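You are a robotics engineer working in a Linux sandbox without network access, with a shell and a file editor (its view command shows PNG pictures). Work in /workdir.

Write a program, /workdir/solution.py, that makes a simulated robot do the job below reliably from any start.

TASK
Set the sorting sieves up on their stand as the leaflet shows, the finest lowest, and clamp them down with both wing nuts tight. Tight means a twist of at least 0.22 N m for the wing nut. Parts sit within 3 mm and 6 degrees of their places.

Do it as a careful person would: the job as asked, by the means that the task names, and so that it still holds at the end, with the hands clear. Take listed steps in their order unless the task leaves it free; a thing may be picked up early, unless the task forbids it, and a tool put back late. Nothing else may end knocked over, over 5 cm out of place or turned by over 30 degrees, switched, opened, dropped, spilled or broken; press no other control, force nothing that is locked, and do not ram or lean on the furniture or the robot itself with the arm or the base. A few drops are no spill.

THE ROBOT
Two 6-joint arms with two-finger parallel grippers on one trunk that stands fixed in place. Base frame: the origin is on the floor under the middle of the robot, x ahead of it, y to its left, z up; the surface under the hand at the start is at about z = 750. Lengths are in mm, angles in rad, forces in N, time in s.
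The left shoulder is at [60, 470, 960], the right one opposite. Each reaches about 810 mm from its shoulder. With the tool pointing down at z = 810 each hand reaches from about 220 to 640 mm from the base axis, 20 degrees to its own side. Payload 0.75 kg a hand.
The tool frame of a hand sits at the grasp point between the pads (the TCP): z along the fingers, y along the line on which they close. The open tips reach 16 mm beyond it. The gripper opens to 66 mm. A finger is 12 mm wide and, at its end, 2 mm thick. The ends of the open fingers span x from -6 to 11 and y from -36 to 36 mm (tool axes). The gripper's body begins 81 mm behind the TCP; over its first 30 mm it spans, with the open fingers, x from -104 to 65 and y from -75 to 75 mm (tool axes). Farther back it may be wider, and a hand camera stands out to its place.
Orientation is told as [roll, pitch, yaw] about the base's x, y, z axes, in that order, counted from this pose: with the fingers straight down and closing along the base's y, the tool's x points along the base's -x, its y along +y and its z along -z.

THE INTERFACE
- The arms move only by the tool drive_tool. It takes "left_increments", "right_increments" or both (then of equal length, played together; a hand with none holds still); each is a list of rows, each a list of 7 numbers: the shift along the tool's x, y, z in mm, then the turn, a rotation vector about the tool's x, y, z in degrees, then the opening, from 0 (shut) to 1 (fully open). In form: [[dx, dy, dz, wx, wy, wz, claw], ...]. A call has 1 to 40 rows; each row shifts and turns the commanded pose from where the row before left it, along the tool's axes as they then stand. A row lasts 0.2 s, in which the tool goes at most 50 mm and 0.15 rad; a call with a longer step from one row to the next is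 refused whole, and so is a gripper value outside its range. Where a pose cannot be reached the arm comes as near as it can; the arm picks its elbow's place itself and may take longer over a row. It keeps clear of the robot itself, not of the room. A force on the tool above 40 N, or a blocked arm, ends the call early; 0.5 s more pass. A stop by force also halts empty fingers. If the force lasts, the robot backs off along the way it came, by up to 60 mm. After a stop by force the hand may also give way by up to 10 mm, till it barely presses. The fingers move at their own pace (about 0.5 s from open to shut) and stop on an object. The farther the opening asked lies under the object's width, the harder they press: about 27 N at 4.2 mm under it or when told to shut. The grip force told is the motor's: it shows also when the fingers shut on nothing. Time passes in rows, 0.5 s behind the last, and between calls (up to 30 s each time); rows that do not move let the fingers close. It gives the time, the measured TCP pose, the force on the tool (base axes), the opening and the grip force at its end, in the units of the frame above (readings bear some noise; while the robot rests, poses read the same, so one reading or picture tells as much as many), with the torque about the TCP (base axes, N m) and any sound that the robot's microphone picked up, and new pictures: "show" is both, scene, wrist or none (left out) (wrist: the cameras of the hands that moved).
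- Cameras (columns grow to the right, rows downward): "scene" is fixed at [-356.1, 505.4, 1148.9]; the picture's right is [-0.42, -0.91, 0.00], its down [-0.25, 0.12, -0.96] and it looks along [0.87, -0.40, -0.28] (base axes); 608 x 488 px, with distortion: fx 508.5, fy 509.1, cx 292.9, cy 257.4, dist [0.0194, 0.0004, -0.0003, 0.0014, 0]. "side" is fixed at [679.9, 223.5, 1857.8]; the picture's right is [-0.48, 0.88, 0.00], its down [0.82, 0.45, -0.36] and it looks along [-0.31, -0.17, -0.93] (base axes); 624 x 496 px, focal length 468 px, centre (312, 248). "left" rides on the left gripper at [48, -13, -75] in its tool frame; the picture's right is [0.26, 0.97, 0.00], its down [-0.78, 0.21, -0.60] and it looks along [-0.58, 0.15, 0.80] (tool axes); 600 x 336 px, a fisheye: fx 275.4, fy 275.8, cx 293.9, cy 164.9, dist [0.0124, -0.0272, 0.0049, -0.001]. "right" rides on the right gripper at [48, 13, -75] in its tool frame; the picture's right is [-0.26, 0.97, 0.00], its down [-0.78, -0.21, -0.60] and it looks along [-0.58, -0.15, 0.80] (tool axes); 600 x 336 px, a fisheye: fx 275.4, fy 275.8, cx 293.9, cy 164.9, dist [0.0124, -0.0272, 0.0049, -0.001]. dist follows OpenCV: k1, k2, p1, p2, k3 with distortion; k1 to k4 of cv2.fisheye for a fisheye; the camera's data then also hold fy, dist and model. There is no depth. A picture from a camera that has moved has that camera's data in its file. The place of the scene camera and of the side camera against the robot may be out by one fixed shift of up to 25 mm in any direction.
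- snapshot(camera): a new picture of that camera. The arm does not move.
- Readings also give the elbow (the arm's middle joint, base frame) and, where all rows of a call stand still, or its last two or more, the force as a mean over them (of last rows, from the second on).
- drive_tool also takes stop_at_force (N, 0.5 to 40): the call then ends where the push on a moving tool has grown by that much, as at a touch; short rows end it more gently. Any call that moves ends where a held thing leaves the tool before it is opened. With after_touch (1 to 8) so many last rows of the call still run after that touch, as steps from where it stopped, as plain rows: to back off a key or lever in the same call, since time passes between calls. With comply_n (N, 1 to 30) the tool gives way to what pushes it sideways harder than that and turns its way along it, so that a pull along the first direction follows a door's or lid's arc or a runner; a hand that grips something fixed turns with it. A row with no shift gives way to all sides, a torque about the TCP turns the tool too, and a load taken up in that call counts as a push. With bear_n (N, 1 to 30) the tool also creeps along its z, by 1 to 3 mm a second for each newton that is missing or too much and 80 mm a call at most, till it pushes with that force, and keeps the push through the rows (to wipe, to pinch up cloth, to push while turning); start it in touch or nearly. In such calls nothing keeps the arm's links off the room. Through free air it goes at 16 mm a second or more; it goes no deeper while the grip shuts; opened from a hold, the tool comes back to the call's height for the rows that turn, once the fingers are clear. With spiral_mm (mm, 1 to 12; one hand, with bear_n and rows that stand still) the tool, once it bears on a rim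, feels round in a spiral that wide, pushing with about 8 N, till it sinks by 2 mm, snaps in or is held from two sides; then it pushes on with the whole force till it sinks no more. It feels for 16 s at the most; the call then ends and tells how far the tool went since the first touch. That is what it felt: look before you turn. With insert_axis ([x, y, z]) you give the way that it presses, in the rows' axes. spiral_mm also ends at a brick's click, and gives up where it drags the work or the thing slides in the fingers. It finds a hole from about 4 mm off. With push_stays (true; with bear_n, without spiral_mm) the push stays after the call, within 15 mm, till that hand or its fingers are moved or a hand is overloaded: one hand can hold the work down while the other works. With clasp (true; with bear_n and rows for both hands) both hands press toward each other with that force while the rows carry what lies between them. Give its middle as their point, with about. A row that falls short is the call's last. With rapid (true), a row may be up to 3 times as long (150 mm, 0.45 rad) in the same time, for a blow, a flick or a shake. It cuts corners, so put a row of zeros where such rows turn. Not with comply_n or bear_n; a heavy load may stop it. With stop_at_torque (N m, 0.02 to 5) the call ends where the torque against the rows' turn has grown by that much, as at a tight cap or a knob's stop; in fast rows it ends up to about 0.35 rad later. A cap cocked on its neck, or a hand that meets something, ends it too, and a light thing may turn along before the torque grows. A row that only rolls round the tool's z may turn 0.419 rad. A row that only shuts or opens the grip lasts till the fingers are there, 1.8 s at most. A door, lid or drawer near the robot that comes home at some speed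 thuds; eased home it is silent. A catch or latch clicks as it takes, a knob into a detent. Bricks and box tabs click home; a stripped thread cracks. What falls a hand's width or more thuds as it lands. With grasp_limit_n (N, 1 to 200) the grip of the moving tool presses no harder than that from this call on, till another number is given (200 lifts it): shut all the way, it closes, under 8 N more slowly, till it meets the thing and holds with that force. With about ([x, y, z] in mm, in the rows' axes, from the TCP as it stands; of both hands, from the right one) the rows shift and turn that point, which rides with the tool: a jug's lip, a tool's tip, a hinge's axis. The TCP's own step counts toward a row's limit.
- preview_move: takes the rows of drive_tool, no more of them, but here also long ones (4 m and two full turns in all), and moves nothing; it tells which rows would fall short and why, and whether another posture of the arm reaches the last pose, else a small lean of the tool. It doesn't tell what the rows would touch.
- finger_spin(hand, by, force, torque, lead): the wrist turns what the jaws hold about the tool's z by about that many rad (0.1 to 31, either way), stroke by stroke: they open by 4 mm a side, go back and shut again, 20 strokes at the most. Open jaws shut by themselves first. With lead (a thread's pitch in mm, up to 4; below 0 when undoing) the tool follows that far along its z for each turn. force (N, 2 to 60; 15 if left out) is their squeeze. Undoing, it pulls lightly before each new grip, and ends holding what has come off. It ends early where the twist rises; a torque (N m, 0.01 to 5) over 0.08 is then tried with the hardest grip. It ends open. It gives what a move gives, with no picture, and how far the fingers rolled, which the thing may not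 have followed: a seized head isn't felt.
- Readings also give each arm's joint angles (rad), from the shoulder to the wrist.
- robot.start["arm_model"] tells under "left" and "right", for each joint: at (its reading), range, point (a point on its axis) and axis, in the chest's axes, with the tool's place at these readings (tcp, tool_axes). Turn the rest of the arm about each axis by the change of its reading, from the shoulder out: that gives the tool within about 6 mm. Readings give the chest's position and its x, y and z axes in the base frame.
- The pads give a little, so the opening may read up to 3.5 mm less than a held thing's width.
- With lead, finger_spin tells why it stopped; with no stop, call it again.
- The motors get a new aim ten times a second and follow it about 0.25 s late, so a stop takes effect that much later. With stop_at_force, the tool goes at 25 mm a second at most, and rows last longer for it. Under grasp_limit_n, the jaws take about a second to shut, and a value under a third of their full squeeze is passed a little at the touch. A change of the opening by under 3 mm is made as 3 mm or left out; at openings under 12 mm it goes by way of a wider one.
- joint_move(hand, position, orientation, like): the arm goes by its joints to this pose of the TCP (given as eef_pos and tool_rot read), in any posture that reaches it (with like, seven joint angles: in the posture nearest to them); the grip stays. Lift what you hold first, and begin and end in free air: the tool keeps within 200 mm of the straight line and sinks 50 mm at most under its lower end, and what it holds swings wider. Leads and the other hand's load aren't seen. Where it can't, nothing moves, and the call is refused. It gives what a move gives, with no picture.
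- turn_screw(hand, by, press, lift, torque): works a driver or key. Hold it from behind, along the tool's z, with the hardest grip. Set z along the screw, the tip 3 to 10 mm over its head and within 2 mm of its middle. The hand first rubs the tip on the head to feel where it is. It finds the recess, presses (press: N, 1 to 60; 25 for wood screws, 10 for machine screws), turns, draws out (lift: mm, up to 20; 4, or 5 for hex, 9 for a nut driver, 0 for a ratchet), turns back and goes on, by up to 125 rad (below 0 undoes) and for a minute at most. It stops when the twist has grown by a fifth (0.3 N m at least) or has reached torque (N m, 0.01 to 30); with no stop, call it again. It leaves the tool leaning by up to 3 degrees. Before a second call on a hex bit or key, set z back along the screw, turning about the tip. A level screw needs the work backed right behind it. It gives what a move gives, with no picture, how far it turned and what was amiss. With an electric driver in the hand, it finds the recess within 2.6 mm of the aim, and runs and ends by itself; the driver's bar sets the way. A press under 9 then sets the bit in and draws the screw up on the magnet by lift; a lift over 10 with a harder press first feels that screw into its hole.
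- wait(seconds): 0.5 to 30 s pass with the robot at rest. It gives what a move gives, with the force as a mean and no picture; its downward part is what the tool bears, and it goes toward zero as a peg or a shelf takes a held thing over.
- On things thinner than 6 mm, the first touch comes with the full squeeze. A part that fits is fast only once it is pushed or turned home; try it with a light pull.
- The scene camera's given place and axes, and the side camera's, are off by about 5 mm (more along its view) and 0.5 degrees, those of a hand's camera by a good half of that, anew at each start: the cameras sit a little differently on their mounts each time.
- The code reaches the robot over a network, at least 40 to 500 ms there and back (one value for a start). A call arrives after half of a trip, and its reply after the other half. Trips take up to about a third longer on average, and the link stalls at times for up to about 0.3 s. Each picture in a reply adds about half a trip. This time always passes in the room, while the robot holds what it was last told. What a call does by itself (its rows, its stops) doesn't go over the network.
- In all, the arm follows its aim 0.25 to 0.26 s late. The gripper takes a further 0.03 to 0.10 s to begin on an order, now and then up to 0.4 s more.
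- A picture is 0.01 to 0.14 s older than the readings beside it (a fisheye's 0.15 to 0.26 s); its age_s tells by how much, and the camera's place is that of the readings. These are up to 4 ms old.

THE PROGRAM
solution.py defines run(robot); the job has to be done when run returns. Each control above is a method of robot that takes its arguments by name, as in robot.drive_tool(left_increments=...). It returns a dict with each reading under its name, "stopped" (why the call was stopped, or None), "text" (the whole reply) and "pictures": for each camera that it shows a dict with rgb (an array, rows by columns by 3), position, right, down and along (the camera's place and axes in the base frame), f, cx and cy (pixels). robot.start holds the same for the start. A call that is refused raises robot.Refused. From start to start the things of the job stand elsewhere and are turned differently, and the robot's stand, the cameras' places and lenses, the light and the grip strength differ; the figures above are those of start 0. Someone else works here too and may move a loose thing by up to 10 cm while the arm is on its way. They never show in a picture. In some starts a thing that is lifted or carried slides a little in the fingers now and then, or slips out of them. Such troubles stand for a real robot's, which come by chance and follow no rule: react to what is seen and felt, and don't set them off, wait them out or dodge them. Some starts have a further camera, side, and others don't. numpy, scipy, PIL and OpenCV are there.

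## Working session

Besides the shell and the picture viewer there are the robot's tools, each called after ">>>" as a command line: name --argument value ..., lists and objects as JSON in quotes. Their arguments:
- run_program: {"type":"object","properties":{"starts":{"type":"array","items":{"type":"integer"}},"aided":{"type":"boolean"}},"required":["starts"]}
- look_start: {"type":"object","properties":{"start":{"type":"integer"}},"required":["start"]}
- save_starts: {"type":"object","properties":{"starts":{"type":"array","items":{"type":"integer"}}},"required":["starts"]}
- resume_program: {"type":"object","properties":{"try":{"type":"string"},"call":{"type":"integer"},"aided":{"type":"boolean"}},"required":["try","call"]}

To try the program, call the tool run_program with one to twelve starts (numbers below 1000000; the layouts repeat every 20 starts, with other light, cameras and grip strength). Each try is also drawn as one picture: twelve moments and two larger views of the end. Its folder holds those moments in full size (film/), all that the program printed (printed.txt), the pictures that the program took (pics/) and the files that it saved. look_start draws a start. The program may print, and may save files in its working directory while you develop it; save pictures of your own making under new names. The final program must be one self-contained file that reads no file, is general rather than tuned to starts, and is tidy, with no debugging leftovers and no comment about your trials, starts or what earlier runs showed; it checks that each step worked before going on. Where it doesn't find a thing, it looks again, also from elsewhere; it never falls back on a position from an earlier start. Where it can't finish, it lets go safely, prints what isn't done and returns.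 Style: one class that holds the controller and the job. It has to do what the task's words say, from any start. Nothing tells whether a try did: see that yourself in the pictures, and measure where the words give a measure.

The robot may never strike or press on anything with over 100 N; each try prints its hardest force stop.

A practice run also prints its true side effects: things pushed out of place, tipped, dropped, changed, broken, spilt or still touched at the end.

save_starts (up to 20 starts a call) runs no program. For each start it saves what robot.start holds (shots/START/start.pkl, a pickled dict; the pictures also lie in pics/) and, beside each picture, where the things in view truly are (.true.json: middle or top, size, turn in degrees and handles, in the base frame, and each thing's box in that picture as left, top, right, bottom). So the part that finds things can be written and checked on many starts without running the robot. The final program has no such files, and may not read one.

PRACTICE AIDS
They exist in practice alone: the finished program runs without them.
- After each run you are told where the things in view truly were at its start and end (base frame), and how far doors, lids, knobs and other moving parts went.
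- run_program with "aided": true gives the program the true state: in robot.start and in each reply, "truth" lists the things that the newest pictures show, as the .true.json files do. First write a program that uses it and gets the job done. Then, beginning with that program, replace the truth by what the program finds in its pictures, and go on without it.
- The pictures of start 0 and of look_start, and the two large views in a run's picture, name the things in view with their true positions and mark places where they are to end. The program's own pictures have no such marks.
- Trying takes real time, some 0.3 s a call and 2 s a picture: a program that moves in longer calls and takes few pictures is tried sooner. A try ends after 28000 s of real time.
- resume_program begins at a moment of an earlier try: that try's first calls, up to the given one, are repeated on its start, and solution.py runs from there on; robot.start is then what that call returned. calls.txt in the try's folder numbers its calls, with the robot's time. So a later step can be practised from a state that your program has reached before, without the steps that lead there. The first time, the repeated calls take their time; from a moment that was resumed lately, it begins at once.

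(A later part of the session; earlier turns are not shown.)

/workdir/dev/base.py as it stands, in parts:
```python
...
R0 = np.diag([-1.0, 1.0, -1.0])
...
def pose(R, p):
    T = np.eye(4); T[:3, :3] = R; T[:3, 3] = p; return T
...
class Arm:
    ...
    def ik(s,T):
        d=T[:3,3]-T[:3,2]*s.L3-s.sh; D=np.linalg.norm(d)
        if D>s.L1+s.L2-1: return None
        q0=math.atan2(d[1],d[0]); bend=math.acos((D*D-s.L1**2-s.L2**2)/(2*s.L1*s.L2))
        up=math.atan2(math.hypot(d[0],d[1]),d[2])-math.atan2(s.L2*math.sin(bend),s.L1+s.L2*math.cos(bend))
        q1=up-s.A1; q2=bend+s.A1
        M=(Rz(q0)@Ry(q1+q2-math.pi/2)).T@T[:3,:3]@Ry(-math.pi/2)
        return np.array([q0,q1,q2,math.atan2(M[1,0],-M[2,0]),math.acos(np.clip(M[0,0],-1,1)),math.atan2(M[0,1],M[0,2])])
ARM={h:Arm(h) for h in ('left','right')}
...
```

```bash
cd /workdir && cat > tmp/a3.py <<'EOF'
import sys; sys.path.insert(0,'dev')
from base import *
np.set_printoptions(precision=1,suppress=True,linewidth=200,sign=' ')
L=pickle.load(open('runs/004_start19/L.pkl','rb'))
print('wall',sum(l['wall'] for l in L),[ (n,round(np.mean([l['wall'] for l in L if l['n']==n]),2)) for n in sorted(set(l['n'] for l in L))])
def M(l,h): return pose(Rot.from_euler('xyz', l['read'][h + '_tool_rot']).as_matrix() @ R0, l['read'][h + '_eef_pos'])
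h=sys.argv[1]; a=ARM[h]; B=L[0]['cmd'][h]; q0=a.ik(B)
for l in L:
    if l['tag'] in sys.argv[2:]:
        m=M(l,h); c=l['cmd'][h]
        print(l['tag'],c[:3,3]-B[:3,3],m[:3,3]-B[:3,3],'q',(a.ik(m)-q0)*1e3,'e',(a.ik(m)-a.ik(c))*1e3,np.array(l['read'].get(h+'_mean force',l['read'][h+'_ft_force'])))
EOF
python3 tmp/a3.py right tiny tiny+ ramp0 back
```

```text
wall 293.1671049594879 [(1, np.float64(0.88)), (2, np.float64(1.04)), (3, np.float64(1.26)), (5, np.float64(1.6)), (8, np.float64(1.83)), (9, np.float64(2.39)), (26, np.float64(5.23))]
tiny [ 0.  0.  0.] [ 0.3  2.9  5.8] q [  6.5  -6.1 -11.6  -4.4  10.4   8.3] e [  6.5  -6.1 -11.6  -4.4  10.4   8.3] [-0.5  0.5  2.4]
tiny [ 0.  0.  0.] [ 0.3  2.8  5.6] q [  6.3  -6.  -11.   -4.4   9.7   8. ] e [  6.4  -6.  -10.9  -4.4   9.7   8.1] [-1.3  0.3  2.2]
tiny [ 0.  0.  0.] [ 0.3  2.7  5.5] q [  6.1  -6.  -10.5  -4.3   9.4   7.8] e [  6.1  -6.  -10.5  -4.3   9.4   7.8] [-1.  -0.1  2.8]
tiny [ 0.  0.  0.] [ 0.3  2.6  5.4] q [  5.   -5.9 -10.3  -1.9   9.3   5.5] e [  5.   -6.  -10.2  -1.9   9.3   5.5] [-0.9  0.1  2.2]
tiny [ 0.  0.  0.] [ 0.2  2.5  5.3] q [ 5.  -6.2 -9.5 -1.9  8.8  5.5] e [ 5.  -6.2 -9.5 -1.9  8.8  5.5] [-0.9 -0.   2.5]
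tiny [ 0.  0.  0.] [ 0.1  2.4  5.3] q [ 5.  -6.1 -9.8 -2.   9.9  5.5] e [ 5.  -6.1 -9.7 -2.   9.9  5.6] [-1.2 -0.   2.3]
tiny [ 0.  0.  0.] [ 0.1  2.3  5.2] q [ 4.8 -6.1 -9.4 -2.   9.5  5.3] e [ 4.8 -6.1 -9.4 -2.   9.5  5.3] [-1.1 -0.2  2.3]
tiny [ 0.  0.  0.] [ 0.1  2.3  5.1] q [ 4.8 -6.  -9.2 -2.   9.2  5.3] e [ 4.8 -6.  -9.1 -2.   9.2  5.4] [-1.2  0.   2.2]
tiny [ 0.  0.  0.] [ 0.1  2.2  5. ] q [ 4.6 -6.  -8.8 -2.   8.8  5.1] e [ 4.6 -6.  -8.8 -2.   8.8  5.1] [-1.5 -0.1  2.3]
tiny [ 0.  0.  0.] [ 0.1  2.1  4.9] q [ 4.4 -6.1 -8.3 -2.   8.4  4.9] e [ 4.4 -6.1 -8.3 -2.   8.4  5. ] [-1.2 -0.1  1.8]
tiny [ 0.  0.  0.] [ 0.1  2.1  4.8] q [ 4.4 -5.9 -8.2 -2.   8.1  4.9] e [ 4.4 -5.9 -8.2 -2.   8.1  4.9] [-1.  -0.1  1.6]
tiny [ 0.  0.  0.] [ 0.2  1.9  4.6] q [ 3.9 -5.8 -7.6 -1.9  7.5  4.4] e [ 3.9 -5.9 -7.6 -1.9  7.5  4.4] [-1.4 -0.3  2.1]
tiny [ 0.  0.  0.] [ 0.2  1.9  4.5] q [ 3.9 -5.7 -7.5 -1.9  7.2  4.4] e [ 3.9 -5.7 -7.5 -1.9  7.2  4.4] [-1.6 -0.5  1.9]
tiny [ 0.  0.  0.] [ 0.2  1.8  4.4] q [ 3.8 -4.6 -8.9 -2.2  9.5  4.4] e [ 3.8 -4.6 -8.8 -2.2  9.5  4.5] [-1.4 -0.5  1.7]
tiny [ 0.  0.  0.] [ 0.2  1.8  4.3] q [ 3.8 -4.5 -8.7 -2.2  9.2  4.4] e [ 3.8 -4.5 -8.7 -2.2  9.2  4.4] [-1.2 -0.1  1.5]
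tiny [ 0.  0.  0.] [ 0.2  1.7  4.3] q [ 3.6 -4.6 -8.5 -2.2  9.1  4.2] e [ 3.6 -4.7 -8.4 -2.2  9.1  4.3] [-1.6 -0.2  1.5]
tiny [ 0.  0.  0.] [ 0.2  1.7  4.2] q [ 3.6 -4.5 -8.3 -2.2  8.8  4.2] e [ 3.6 -4.5 -8.3 -2.2  8.8  4.2] [-1.6 -0.7  1.8]
tiny [ 0.  0.  0.] [ 0.2  1.7  4.1] q [ 3.6 -4.4 -8.2 -2.2  8.5  4.2] e [ 3.6 -4.4 -8.1 -2.2  8.5  4.2] [-1.6 -0.3  1.4]
tiny [ 0.  0.  0.] [ 0.1  1.7  4. ] q [ 3.8 -4.5 -7.6 -2.2  8.1  4.4] e [ 3.8 -4.5 -7.6 -2.2  8.1  4.4] [-1.2 -0.1  1.6]
tiny [ 0.  0.  0.] [ 0.1  1.7  4. ] q [ 3.8 -4.5 -7.6 -2.2  8.1  4.4] e [ 3.8 -4.5 -7.6 -2.2  8.1  4.4] [-1.4 -0.9  1.5]
tiny+ [ 0.  0.  0.] [ 0.1  1.6  3.9] q [ 3.6 -4.5 -7.2 -2.2  7.7  4.2] e [ 3.6 -4.5 -7.2 -2.2  7.7  4.2] [-1.3 -0.7  1.4]
tiny+ [ 0.  0.  0.] [ 0.1  1.6  3.8] q [ 3.6 -4.4 -7.  -2.1  7.4  4.2] e [ 3.6 -4.4 -7.  -2.2  7.4  4.2] [-1.4 -0.6  1.4]
tiny+ [ 0.  0.  0.] [ 0.1  1.5  3.7] q [ 3.4 -4.4 -6.6 -2.1  7.   4. ] e [ 3.4 -4.4 -6.6 -2.1  7.   4. ] [-1.3 -0.7  1.5]
tiny+ [ 0.  0.  0.] [ 0.1  1.5  3.6] q [ 3.5 -3.2 -8.3 -2.5  9.5  5.3] e [ 3.6 -3.2 -8.2 -2.5  9.4  5.3] [-1.3 -0.5  1.3]
tiny+ [ 0.  0.  0.] [ 0.1  1.4  3.5] q [ 3.4 -3.2 -7.9 -2.5  9.1  5.1] e [ 3.4 -3.2 -7.9 -2.5  9.1  5.1] [-1.2 -0.2  1.5]
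tiny+ [ 0.  0.  0.] [ 0.1  1.4  3.4] q [ 3.4 -3.1 -7.7 -2.5  8.8  5.1] e [ 3.4 -3.1 -7.6 -2.5  8.7  5.1] [-1.3 -0.4  1.2]
tiny+ [ 0.  0.  0.] [ 0.1  1.4  3.4] q [ 3.4 -3.1 -7.7 -2.5  8.8  5.1] e [ 3.4 -3.1 -7.7 -2.5  8.8  5.1] [-1.4 -0.2  0.9]
tiny+ [ 0.  0.  0.] [ 0.1  1.3  3.3] q [ 3.2 -3.1 -7.3 -2.5  8.4  4.9] e [ 3.2 -3.2 -7.2 -2.5  8.4  4.9] [-1.2 -0.3  0.7]
tiny+ [ 0.  0.  0.] [ 0.1  1.3  3.2] q [ 3.2 -3.  -7.1 -2.5  8.1  4.9] e [ 3.2 -3.  -7.1 -2.5  8.1  4.9] [-1.3 -0.4  1. ]
tiny+ [ 0.  0.  0.] [ 0.1  1.2  3.2] q [ 3.  -3.2 -6.8 -2.5  8.   4.7] e [ 3.  -3.2 -6.8 -2.5  8.   4.7] [-1.  -0.6  1. ]
ramp0 [ 0.  0.  0.] [ 0.1  1.2  3.1] q [ 3.  -3.  -6.7 -2.5  7.7  4.7] e [ 3.  -3.  -6.7 -2.5  7.7  4.7] [-1.6 -0.4  0.9]
ramp0 [ 0.7  0.   0. ] [ 0.2  1.3  3.1] q [ 3.  -2.6 -7.3 -2.5  7.9  4.7] e [ 4.1 -4.2 -4.8 -2.6  7.   5.8] [-2.6 -1.8  1.4]
ramp0 [ 1.4  0.   0. ] [ 0.3  1.3  3. ] q [ 2.9 -2.2 -7.5 -2.4  7.7  4.6] e [ 4.9 -5.5 -2.5 -2.6  6.   6.7] [-2.6 -1.   1.8]
ramp0 [ 2.1  0.   0. ] [ 0.3  1.2  2.4] q [ 2.7 -1.6 -6.3 -2.4  5.9  4.4] e [ 5.8 -6.5  1.2 -2.7  3.2  7.6] [-4.4 -3.6  1.4]
ramp0 [ 2.8  0.   0. ] [ 0.6  1.1  1.9] q [ 2.1  0.2 -7.3 -2.5  6.1  3.8] e [ 6.2 -6.3  2.8 -2.9  2.5  8.1] [-6.9 -4.8 -0.6]
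ramp0 [ 3.5  0.   0. ] [ 0.6  1.   1.8] q [ 2.   1.8 -9.6 -2.8  9.8  2.9] e [ 7.2 -6.3  3.  -3.3  5.3  8.3] [-7.3 -4.9 -0.6]
ramp0 [ 4.2  0.   0. ] [ 0.7  1.1  1.9] q [  2.1   2.1 -10.4  -2.8  10.3   3. ] e [ 8.3 -7.7  4.7 -3.4  4.9  9.4] [-7.3 -4.  -1.1]
ramp0 [ 4.9  0.   0. ] [ 1.3  1.   1.3] q [  0.9   3.6 -10.4  -2.5   7.8   0.6] e [ 8.1 -7.8  7.2 -3.1  1.5  8.1] [-7.9 -3.9 -0.7]
ramp0 [ 5.6  0.   0. ] [ 2.2  0.9  1.1] q [ -0.6   5.8 -13.1  -2.3   8.3  -1. ] e [ 7.6 -7.3  7.1 -3.1  1.1  7.5] [-7.4 -4.9 -0.4]
ramp0 [ 6.3  0.   0. ] [ 3.4  1.7  1. ] q [ -0.9  10.2 -19.5  -2.3  10.4  -1.2] e [ 8.4 -4.5  3.2 -3.2  2.2  8.3] [-7.3 -5.   0.3]
ramp0 [ 7.  0.  0.] [ 4.4  1.   1.3] q [ -3.6  10.8 -21.6  -2.   11.8  -4.1] e [ 6.6 -5.5  3.7 -3.   2.8  6.5] [-5.8 -3.9  0.7]
ramp0 [ 7.7  0.   0. ] [ 4.9  0.9  2.4] q [ -4.6  10.3 -24.8  -2.   15.6  -5. ] e [ 6.7 -7.7  3.  -3.   5.6  6.6] [-7.5 -5.1 -1.7]
ramp0 [ 8.4  0.   0. ] [ 5.5  0.7  1.3] q [ -5.7  14.  -26.6  -2.1  15.7  -6.1] e [ 6.6 -5.7  3.8 -3.3  4.8  6.6] [-7.4 -4.2  0.1]
ramp0 [ 7.7  0.   0. ] [ 5.7  0.8  1.3] q [ -5.8  14.7 -27.7  -2.1  16.1  -6.2] e [ 5.5 -3.4  0.2 -3.2  6.1  5.5] [-5.5 -4.1  0.3]
ramp0 [ 7.  0.  0.] [ 5.8  0.8  1.4] q [ -5.9  14.8 -28.2  -2.1  16.5  -6.3] e [ 4.3 -1.6 -2.9 -3.1  7.4  4.3] [-4.1 -1.6  0.8]
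ramp0 [ 6.3  0.   0. ] [ 5.9  0.8  1.4] q [ -6.1  15.  -28.5  -2.1  16.6  -6.5] e [ 3.1  0.3 -5.8 -3.   8.5  3.1] [-4.2 -2.6 -0.1]
ramp0 [ 5.6  0.   0. ] [ 6.   0.9  1.4] q [ -6.2  14.3 -27.3  -1.8  14.1  -6.7] e [ 2.1  1.2 -7.1 -2.6  6.9  1.8] [ 0.8  0.5  0.4]
ramp0 [ 4.9  0.   0. ] [ 5.9  1.   1.4] q [ -5.8  14.2 -27.2  -1.8  14.1  -6.4] e [ 1.4  2.8 -9.6 -2.5  7.8  1.1] [ 0.3  1.4  1. ]
ramp0 [ 4.2  0.   0. ] [ 5.9  1.   1.1] q [ -4.9  14.5 -26.5  -4.2  12.9  -4.3] e [  1.3   4.7 -11.4  -4.8   7.5   2.1] [ 4.9  4.1  1.6]
ramp0 [ 3.5  0.   0. ] [ 5.6  0.8  0.7] q [ -5.8  14.1 -24.5  -1.8  11.5  -6.3] e [ -0.6   6.  -11.9  -2.3   7.   -1. ] [ 5.8  4.   0.3]
ramp0 [ 2.8  0.   0. ] [ 5.   0.3  0.3] q [ -5.7  13.5 -22.2  -2.1  11.7  -6.1] e [ -1.6   7.  -12.1  -2.5   8.1  -1.9] [ 5.4  4.1  0.3]
ramp0 [ 2.1  0.   0. ] [ 4.4 -0.2 -1. ] q [ -5.7  14.1 -18.5  -2.4   9.4  -6. ] e [ -2.6   9.2 -10.9  -2.7   6.7  -2.8] [ 7.1  4.1  0.5]
ramp0 [ 1.4  0.   0. ] [ 4.3 -0.2 -1.1] q [ -5.5  14.  -18.   -2.4   9.   -5.8] e [ -3.4  10.8 -12.9  -2.6   7.2  -3.7] [ 6.3  4.2 -1.7]
ramp0 [ 0.7  0.   0. ] [ 3.7 -0.5 -1.9] q [ -5.1  14.3 -15.6  -2.7   8.3  -5.3] e [ -4.   12.7 -13.1  -2.8   7.4  -4.2] [ 6.8  5.3 -0.5]
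ramp0 [ 0.  0.  0.] [ 2.7 -0.9 -2.6] q [ -4.3  12.8 -10.7  -2.9   5.9  -4.4] e [ -4.3  12.8 -10.7  -2.9   5.9  -4.4] [ 7.3  4.3 -1.5]
ramp0 [-0.7  0.   0. ] [ 2.5 -0.3 -2.7] q [ -2.9  13.6 -11.5  -3.1   6.   -3. ] e [ -3.9  15.2 -14.   -3.    6.8  -4. ] [ 6.7  5.3 -1.4]
ramp0 [-1.4  0.   0. ] [ 1.6 -0.8 -3.6] q [-2.4 13.  -7.4 -3.4  4.4 -2.3] e [ -4.5  16.2 -12.4  -3.2   6.2  -4.5] [ 8.9  5.2 -1.4]
ramp0 [-2.1  0.   0. ] [ 0.7 -1.4 -4.5] q [-2.2 11.1 -1.1 -3.4  0.  -2.2] e [-5.3 16.  -8.6 -3.1  2.7 -5.4] [ 8.9  4.7 -1.5]
ramp0 [-2.8  0.   0. ] [-0.2 -0.3 -4.3] q [ 1.2 10.7 -1.3 -3.7  0.5  1.4] e [ -3.   17.2 -11.3  -3.3   4.   -2.9] [ 7.8  4.8 -1.6]
ramp0 [-3.5  0.   0. ] [-1.2 -0.8 -4. ] q [ 1.7  7.1  3.2 -3.7 -0.4  1.9] e [-3.5 15.2 -9.2 -3.2  4.  -3.5] [ 8.   5.7 -1.7]
ramp0 [-4.2  0.   0. ] [-1.3 -0.9 -4. ] q [ 1.7  6.7  3.9 -3.7 -0.6  1.9] e [ -4.6  16.4 -11.   -3.1   4.7  -4.6] [ 8.2  5.  -0.9]
ramp0 [-4.9  0.   0. ] [-1.9 -1.2 -4.1] q [ 1.1  5.   6.8 -1.4 -1.6  0.1] e [ -6.3  16.4 -10.6  -0.7   4.5  -7.5] [ 8.4  5.9 -1.6]
ramp0 [-5.6  0.   0. ] [-3.2 -1.5 -4.8] q [ 2.6  3.6 11.5 -1.9 -3.   3.9] e [-5.8 16.5 -8.4 -1.1  4.1 -4.8] [ 8.5  5.8 -0.9]
ramp0 [-6.3  0.   0. ] [-3.7 -0.8 -4.1] q [ 4.5  1.6 12.1 -1.6 -3.5  3.6] e [ -4.9  16.2 -10.2  -0.7   4.3  -6.2] [ 8.3  5.  -1.3]
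ramp0 [-7.  0.  0.] [-4.6 -1.2 -4. ] q [ 5.2 -1.3 16.3 -1.9 -4.8  6.4] e [-5.3 14.8 -8.5 -0.9  3.9 -4.5] [ 7.5  6.  -1.5]
ramp0 [-7.7  0.   0. ] [-5.6 -1.3 -4.9] q [ 6.6 -1.4 19.6 -2.3 -6.1  8. ] e [-5.  16.4 -7.6 -1.2  3.5 -4. ] [ 8.6  5.2 -1. ]
ramp0 [-8.4  0.   0. ] [-6.4 -0.8 -4.8] q [ 8.7 -2.4 20.8 -2.3 -6.3  8. ] e [-4.  16.9 -8.8 -1.1  4.1 -5.1] [ 7.6  5.2 -2. ]
ramp0 [-7.7  0.   0. ] [-6.5 -0.8 -4.7] q [ 8.8 -2.8 21.  -2.3 -6.1  8.2] e [-2.7 14.9 -6.2 -1.2  3.5 -3.8] [ 8.3  4.3 -1.3]
ramp0 [-7.  0.  0.] [-6.7 -0.9 -4.7] q [ 8.9 -3.4 22.  -2.3 -6.5  8.3] e [-1.6 12.7 -2.7 -1.3  2.3 -2.6] [ 5.1  2.6 -2.9]
ramp0 [-6.3  0.   0. ] [-6.9 -1.1 -4.6] q [ 9.  -3.3 21.3 -2.6 -3.9  8.5] e [-0.5 11.2 -1.  -1.7  3.9 -1.3] [ 0.8  0.3 -2.3]
ramp0 [-5.6  0.   0. ] [-6.9 -1.  -4.5] q [ 9.2 -3.3 20.9 -2.6 -3.5  8.7] e [ 0.8  9.7  1.  -1.8  3.5 -0. ] [ 1.7  0.4 -2.2]
ramp0 [-4.9  0.   0. ] [-6.9 -1.  -4.4] q [ 9.2 -3.4 20.7 -2.6 -3.2  8.7] e [ 1.8  7.9  3.3 -1.9  2.9  1.1] [-0.6 -0.9 -2.1]
ramp0 [-4.2  0.   0. ] [-6.8 -1.  -4.3] q [ 8.9 -4.4 22.1 -2.3 -5.5  8.3] e [ 2.6  5.3  7.1 -1.7 -0.2  1.8] [-1.3 -0.7 -2.3]
ramp0 [-3.5  0.   0. ] [-6.8 -1.  -4.3] q [ 8.9 -4.4 22.1 -2.3 -5.5  8.3] e [ 3.7  3.7  9.6 -1.8 -1.1  2.9] [-3.  -1.5 -2.3]
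ramp0 [-2.8  0.   0. ] [-6.7 -0.9 -4.2] q [ 8.9 -4.2 21.3 -2.3 -5.   8.3] e [ 4.8  2.3 11.3 -1.9 -1.5  4. ] [-3.  -1.8 -2.2]
ramp0 [-2.1  0.   0. ] [-5.2 -0.2 -2.4] q [ 7.8 -3.7 14.1 -1.8 -1.2  7.1] e [ 4.7  1.1  6.6 -1.5  1.4  3.8] [-4.1 -4.  -1.9]
ramp0 [-1.4  0.   0. ] [-4.5  0.5 -1.5] q [ 9.  -3.4 10.3 -4.  -0.   9.3] e [ 6.9 -0.2  5.3 -3.8  1.7  7.1] [-6.3 -3.5 -2.1]
ramp0 [-0.7  0.   0. ] [-3.7  1.2 -0.1] q [ 8.9 -4.5  7.1 -3.5  0.3  9. ] e [ 7.8 -2.9  4.6 -3.4  1.2  7.9] [-6.9 -4.4 -0.9]
ramp0 [ 0.  0.  0.] [-2.9  1.3  0.6] q [ 7.8 -4.   3.8 -3.2  2.1  7.8] e [ 7.8 -4.   3.8 -3.2  2.1  7.8] [-7.4 -5.2 -1.2]
back [ 0.  0.  0.] [ 1.1  1.7 -4.1] q [  2.2  18.4 -14.   -1.8   7.8   1.4] e [  2.2  18.4 -14.   -1.8   7.8   1.4] [ 7.4  6.6 -1.5]
back [ 0.  0.  0.] [-0.1  1.1 -3.9] q [ 3.8 13.5 -7.1 -4.2  4.5  6.3] e [ 3.8 13.5 -7.1 -4.2  4.5  6.3] [ 7.3  6.3 -1.3]
back [ 0.  0.  0.] [ 0.2  2.5 -2.7] q [  5.1  15.7 -15.1  -2.2  11.5   6.6] e [  5.1  15.7 -15.1  -2.2  11.5   6.6] [ 6.9  6.4 -1.9]
back [ 0.  0.  0.] [ 0.5  3.1 -2.6] q [  5.7  17.4 -18.1  -2.3  12.8   7.3] e [  5.7  17.4 -18.1  -2.3  12.8   7.3] [ 7.3  6.8 -1.2]
back [ 0.  0.  0.] [ 0.7  3.  -3.4] q [  5.3  18.8 -17.3  -2.2  10.6   6.8] e [  5.3  18.8 -17.3  -2.2  10.6   6.8] [ 7.7  6.4 -1. ]
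back [ 0.  0.  0.] [ 0.4  2.8 -4.3] q [  5.3  19.  -14.4  -2.1   7.4   5.7] e [  5.3  19.  -14.4  -2.1   7.4   5.7] [ 7.7  6.1 -1.4]
back [ 0.  0.  0.] [ 0.4  3.1 -2.2] q [  5.9  16.6 -18.3  -2.3  13.8   7.4] e [  5.9  16.6 -18.3  -2.3  13.8   7.4] [ 7.7  6.9 -1. ]
back [ 0.  0.  0.] [-0.1  2.8 -2.9] q [  6.   15.9 -14.6  -2.2  10.9   6.5] e [  6.   15.9 -14.6  -2.2  10.9   6.5] [ 7.   6.7 -1.3]
back [ 0.  0.  0.] [-0.2  2.4 -3.2] q [  5.4  15.4 -12.7  -2.1   9.5   4.8] e [  5.4  15.4 -12.7  -2.1   9.5   4.8] [ 6.4  7.2 -1.2]
back [ 0.  0.  0.] [-0.2  2.6 -4.6] q [ 6.6 16.5 -9.1 -4.2  2.6  7. ] e [ 6.6 16.5 -9.1 -4.2  2.6  7. ] [ 7.4  6.4 -1.5]
back [ 0.  0.  0.] [ 0.9  3.2 -3.7] q [  5.3  20.1 -18.2  -2.1  10.3   4.7] e [  5.3  20.1 -18.2  -2.1  10.3   4.7] [ 7.3  7.8 -0.7]
back [ 0.  0.  0.] [ 0.1  2.8 -3.6] q [  6.7  17.2 -14.1  -4.5   8.8   7.3] e [  6.7  17.2 -14.1  -4.5   8.8   7.3] [ 7.1  6.4 -1.2]
back [ 0.  0.  0.] [ 0.3  2.6 -3.3] q [  6.   16.9 -14.7  -4.4   9.7   6.6] e [  6.   16.9 -14.7  -4.4   9.7   6.6] [ 7.1  6.4 -0.5]
back [ 0.  0.  0.] [ 0.4  2.9 -4.5] q [  6.3  18.3 -12.3  -4.2   3.9   6.7] e [  6.3  18.3 -12.3  -4.2   3.9   6.7] [ 7.4  6.4 -1.1]
back [ 0.  0.  0.] [ 0.6  2.9 -2.6] q [  6.1  17.1 -17.7  -4.4  12.4   6.7] e [  6.1  17.1 -17.7  -4.4  12.4   6.7] [ 7.1  7.7 -1.4]
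back [ 0.  0.  0.] [ 0.8  3.  -3.9] q [  6.   19.6 -16.8  -4.4   9.    6.6] e [  6.   19.6 -16.8  -4.4   9.    6.6] [ 6.9  6.6 -1.3]
back [ 0.  0.  0.] [-0.4  2.1 -2.7] q [  5.2  13.6 -11.8  -2.2  10.3   6.7] e [  5.2  13.6 -11.8  -2.2  10.3   6.7] [ 7.4  5.9 -1.9]
back [ 0.  0.  0.] [ 0.1  2.7 -2.9] q [  6.5  16.  -14.9  -4.6  10.7   8.2] e [  6.5  16.  -14.9  -4.6  10.7   8.2] [ 7.7  6.4 -1.3]
back [ 0.  0.  0.] [ 1.3  3.6 -2.5] q [  5.5  20.  -22.6  -2.3  14.6   7. ] e [  5.5  20.  -22.6  -2.3  14.6   7. ] [ 7.8  7.1 -0.8]
back [ 0.  0.  0.] [ 0.4  3.  -4.2] q [  6.7  19.1 -14.9  -4.6   7.6   9.3] e [  6.7  19.1 -14.9  -4.6   7.6   9.3] [ 7.1  6.3 -1.2]
```

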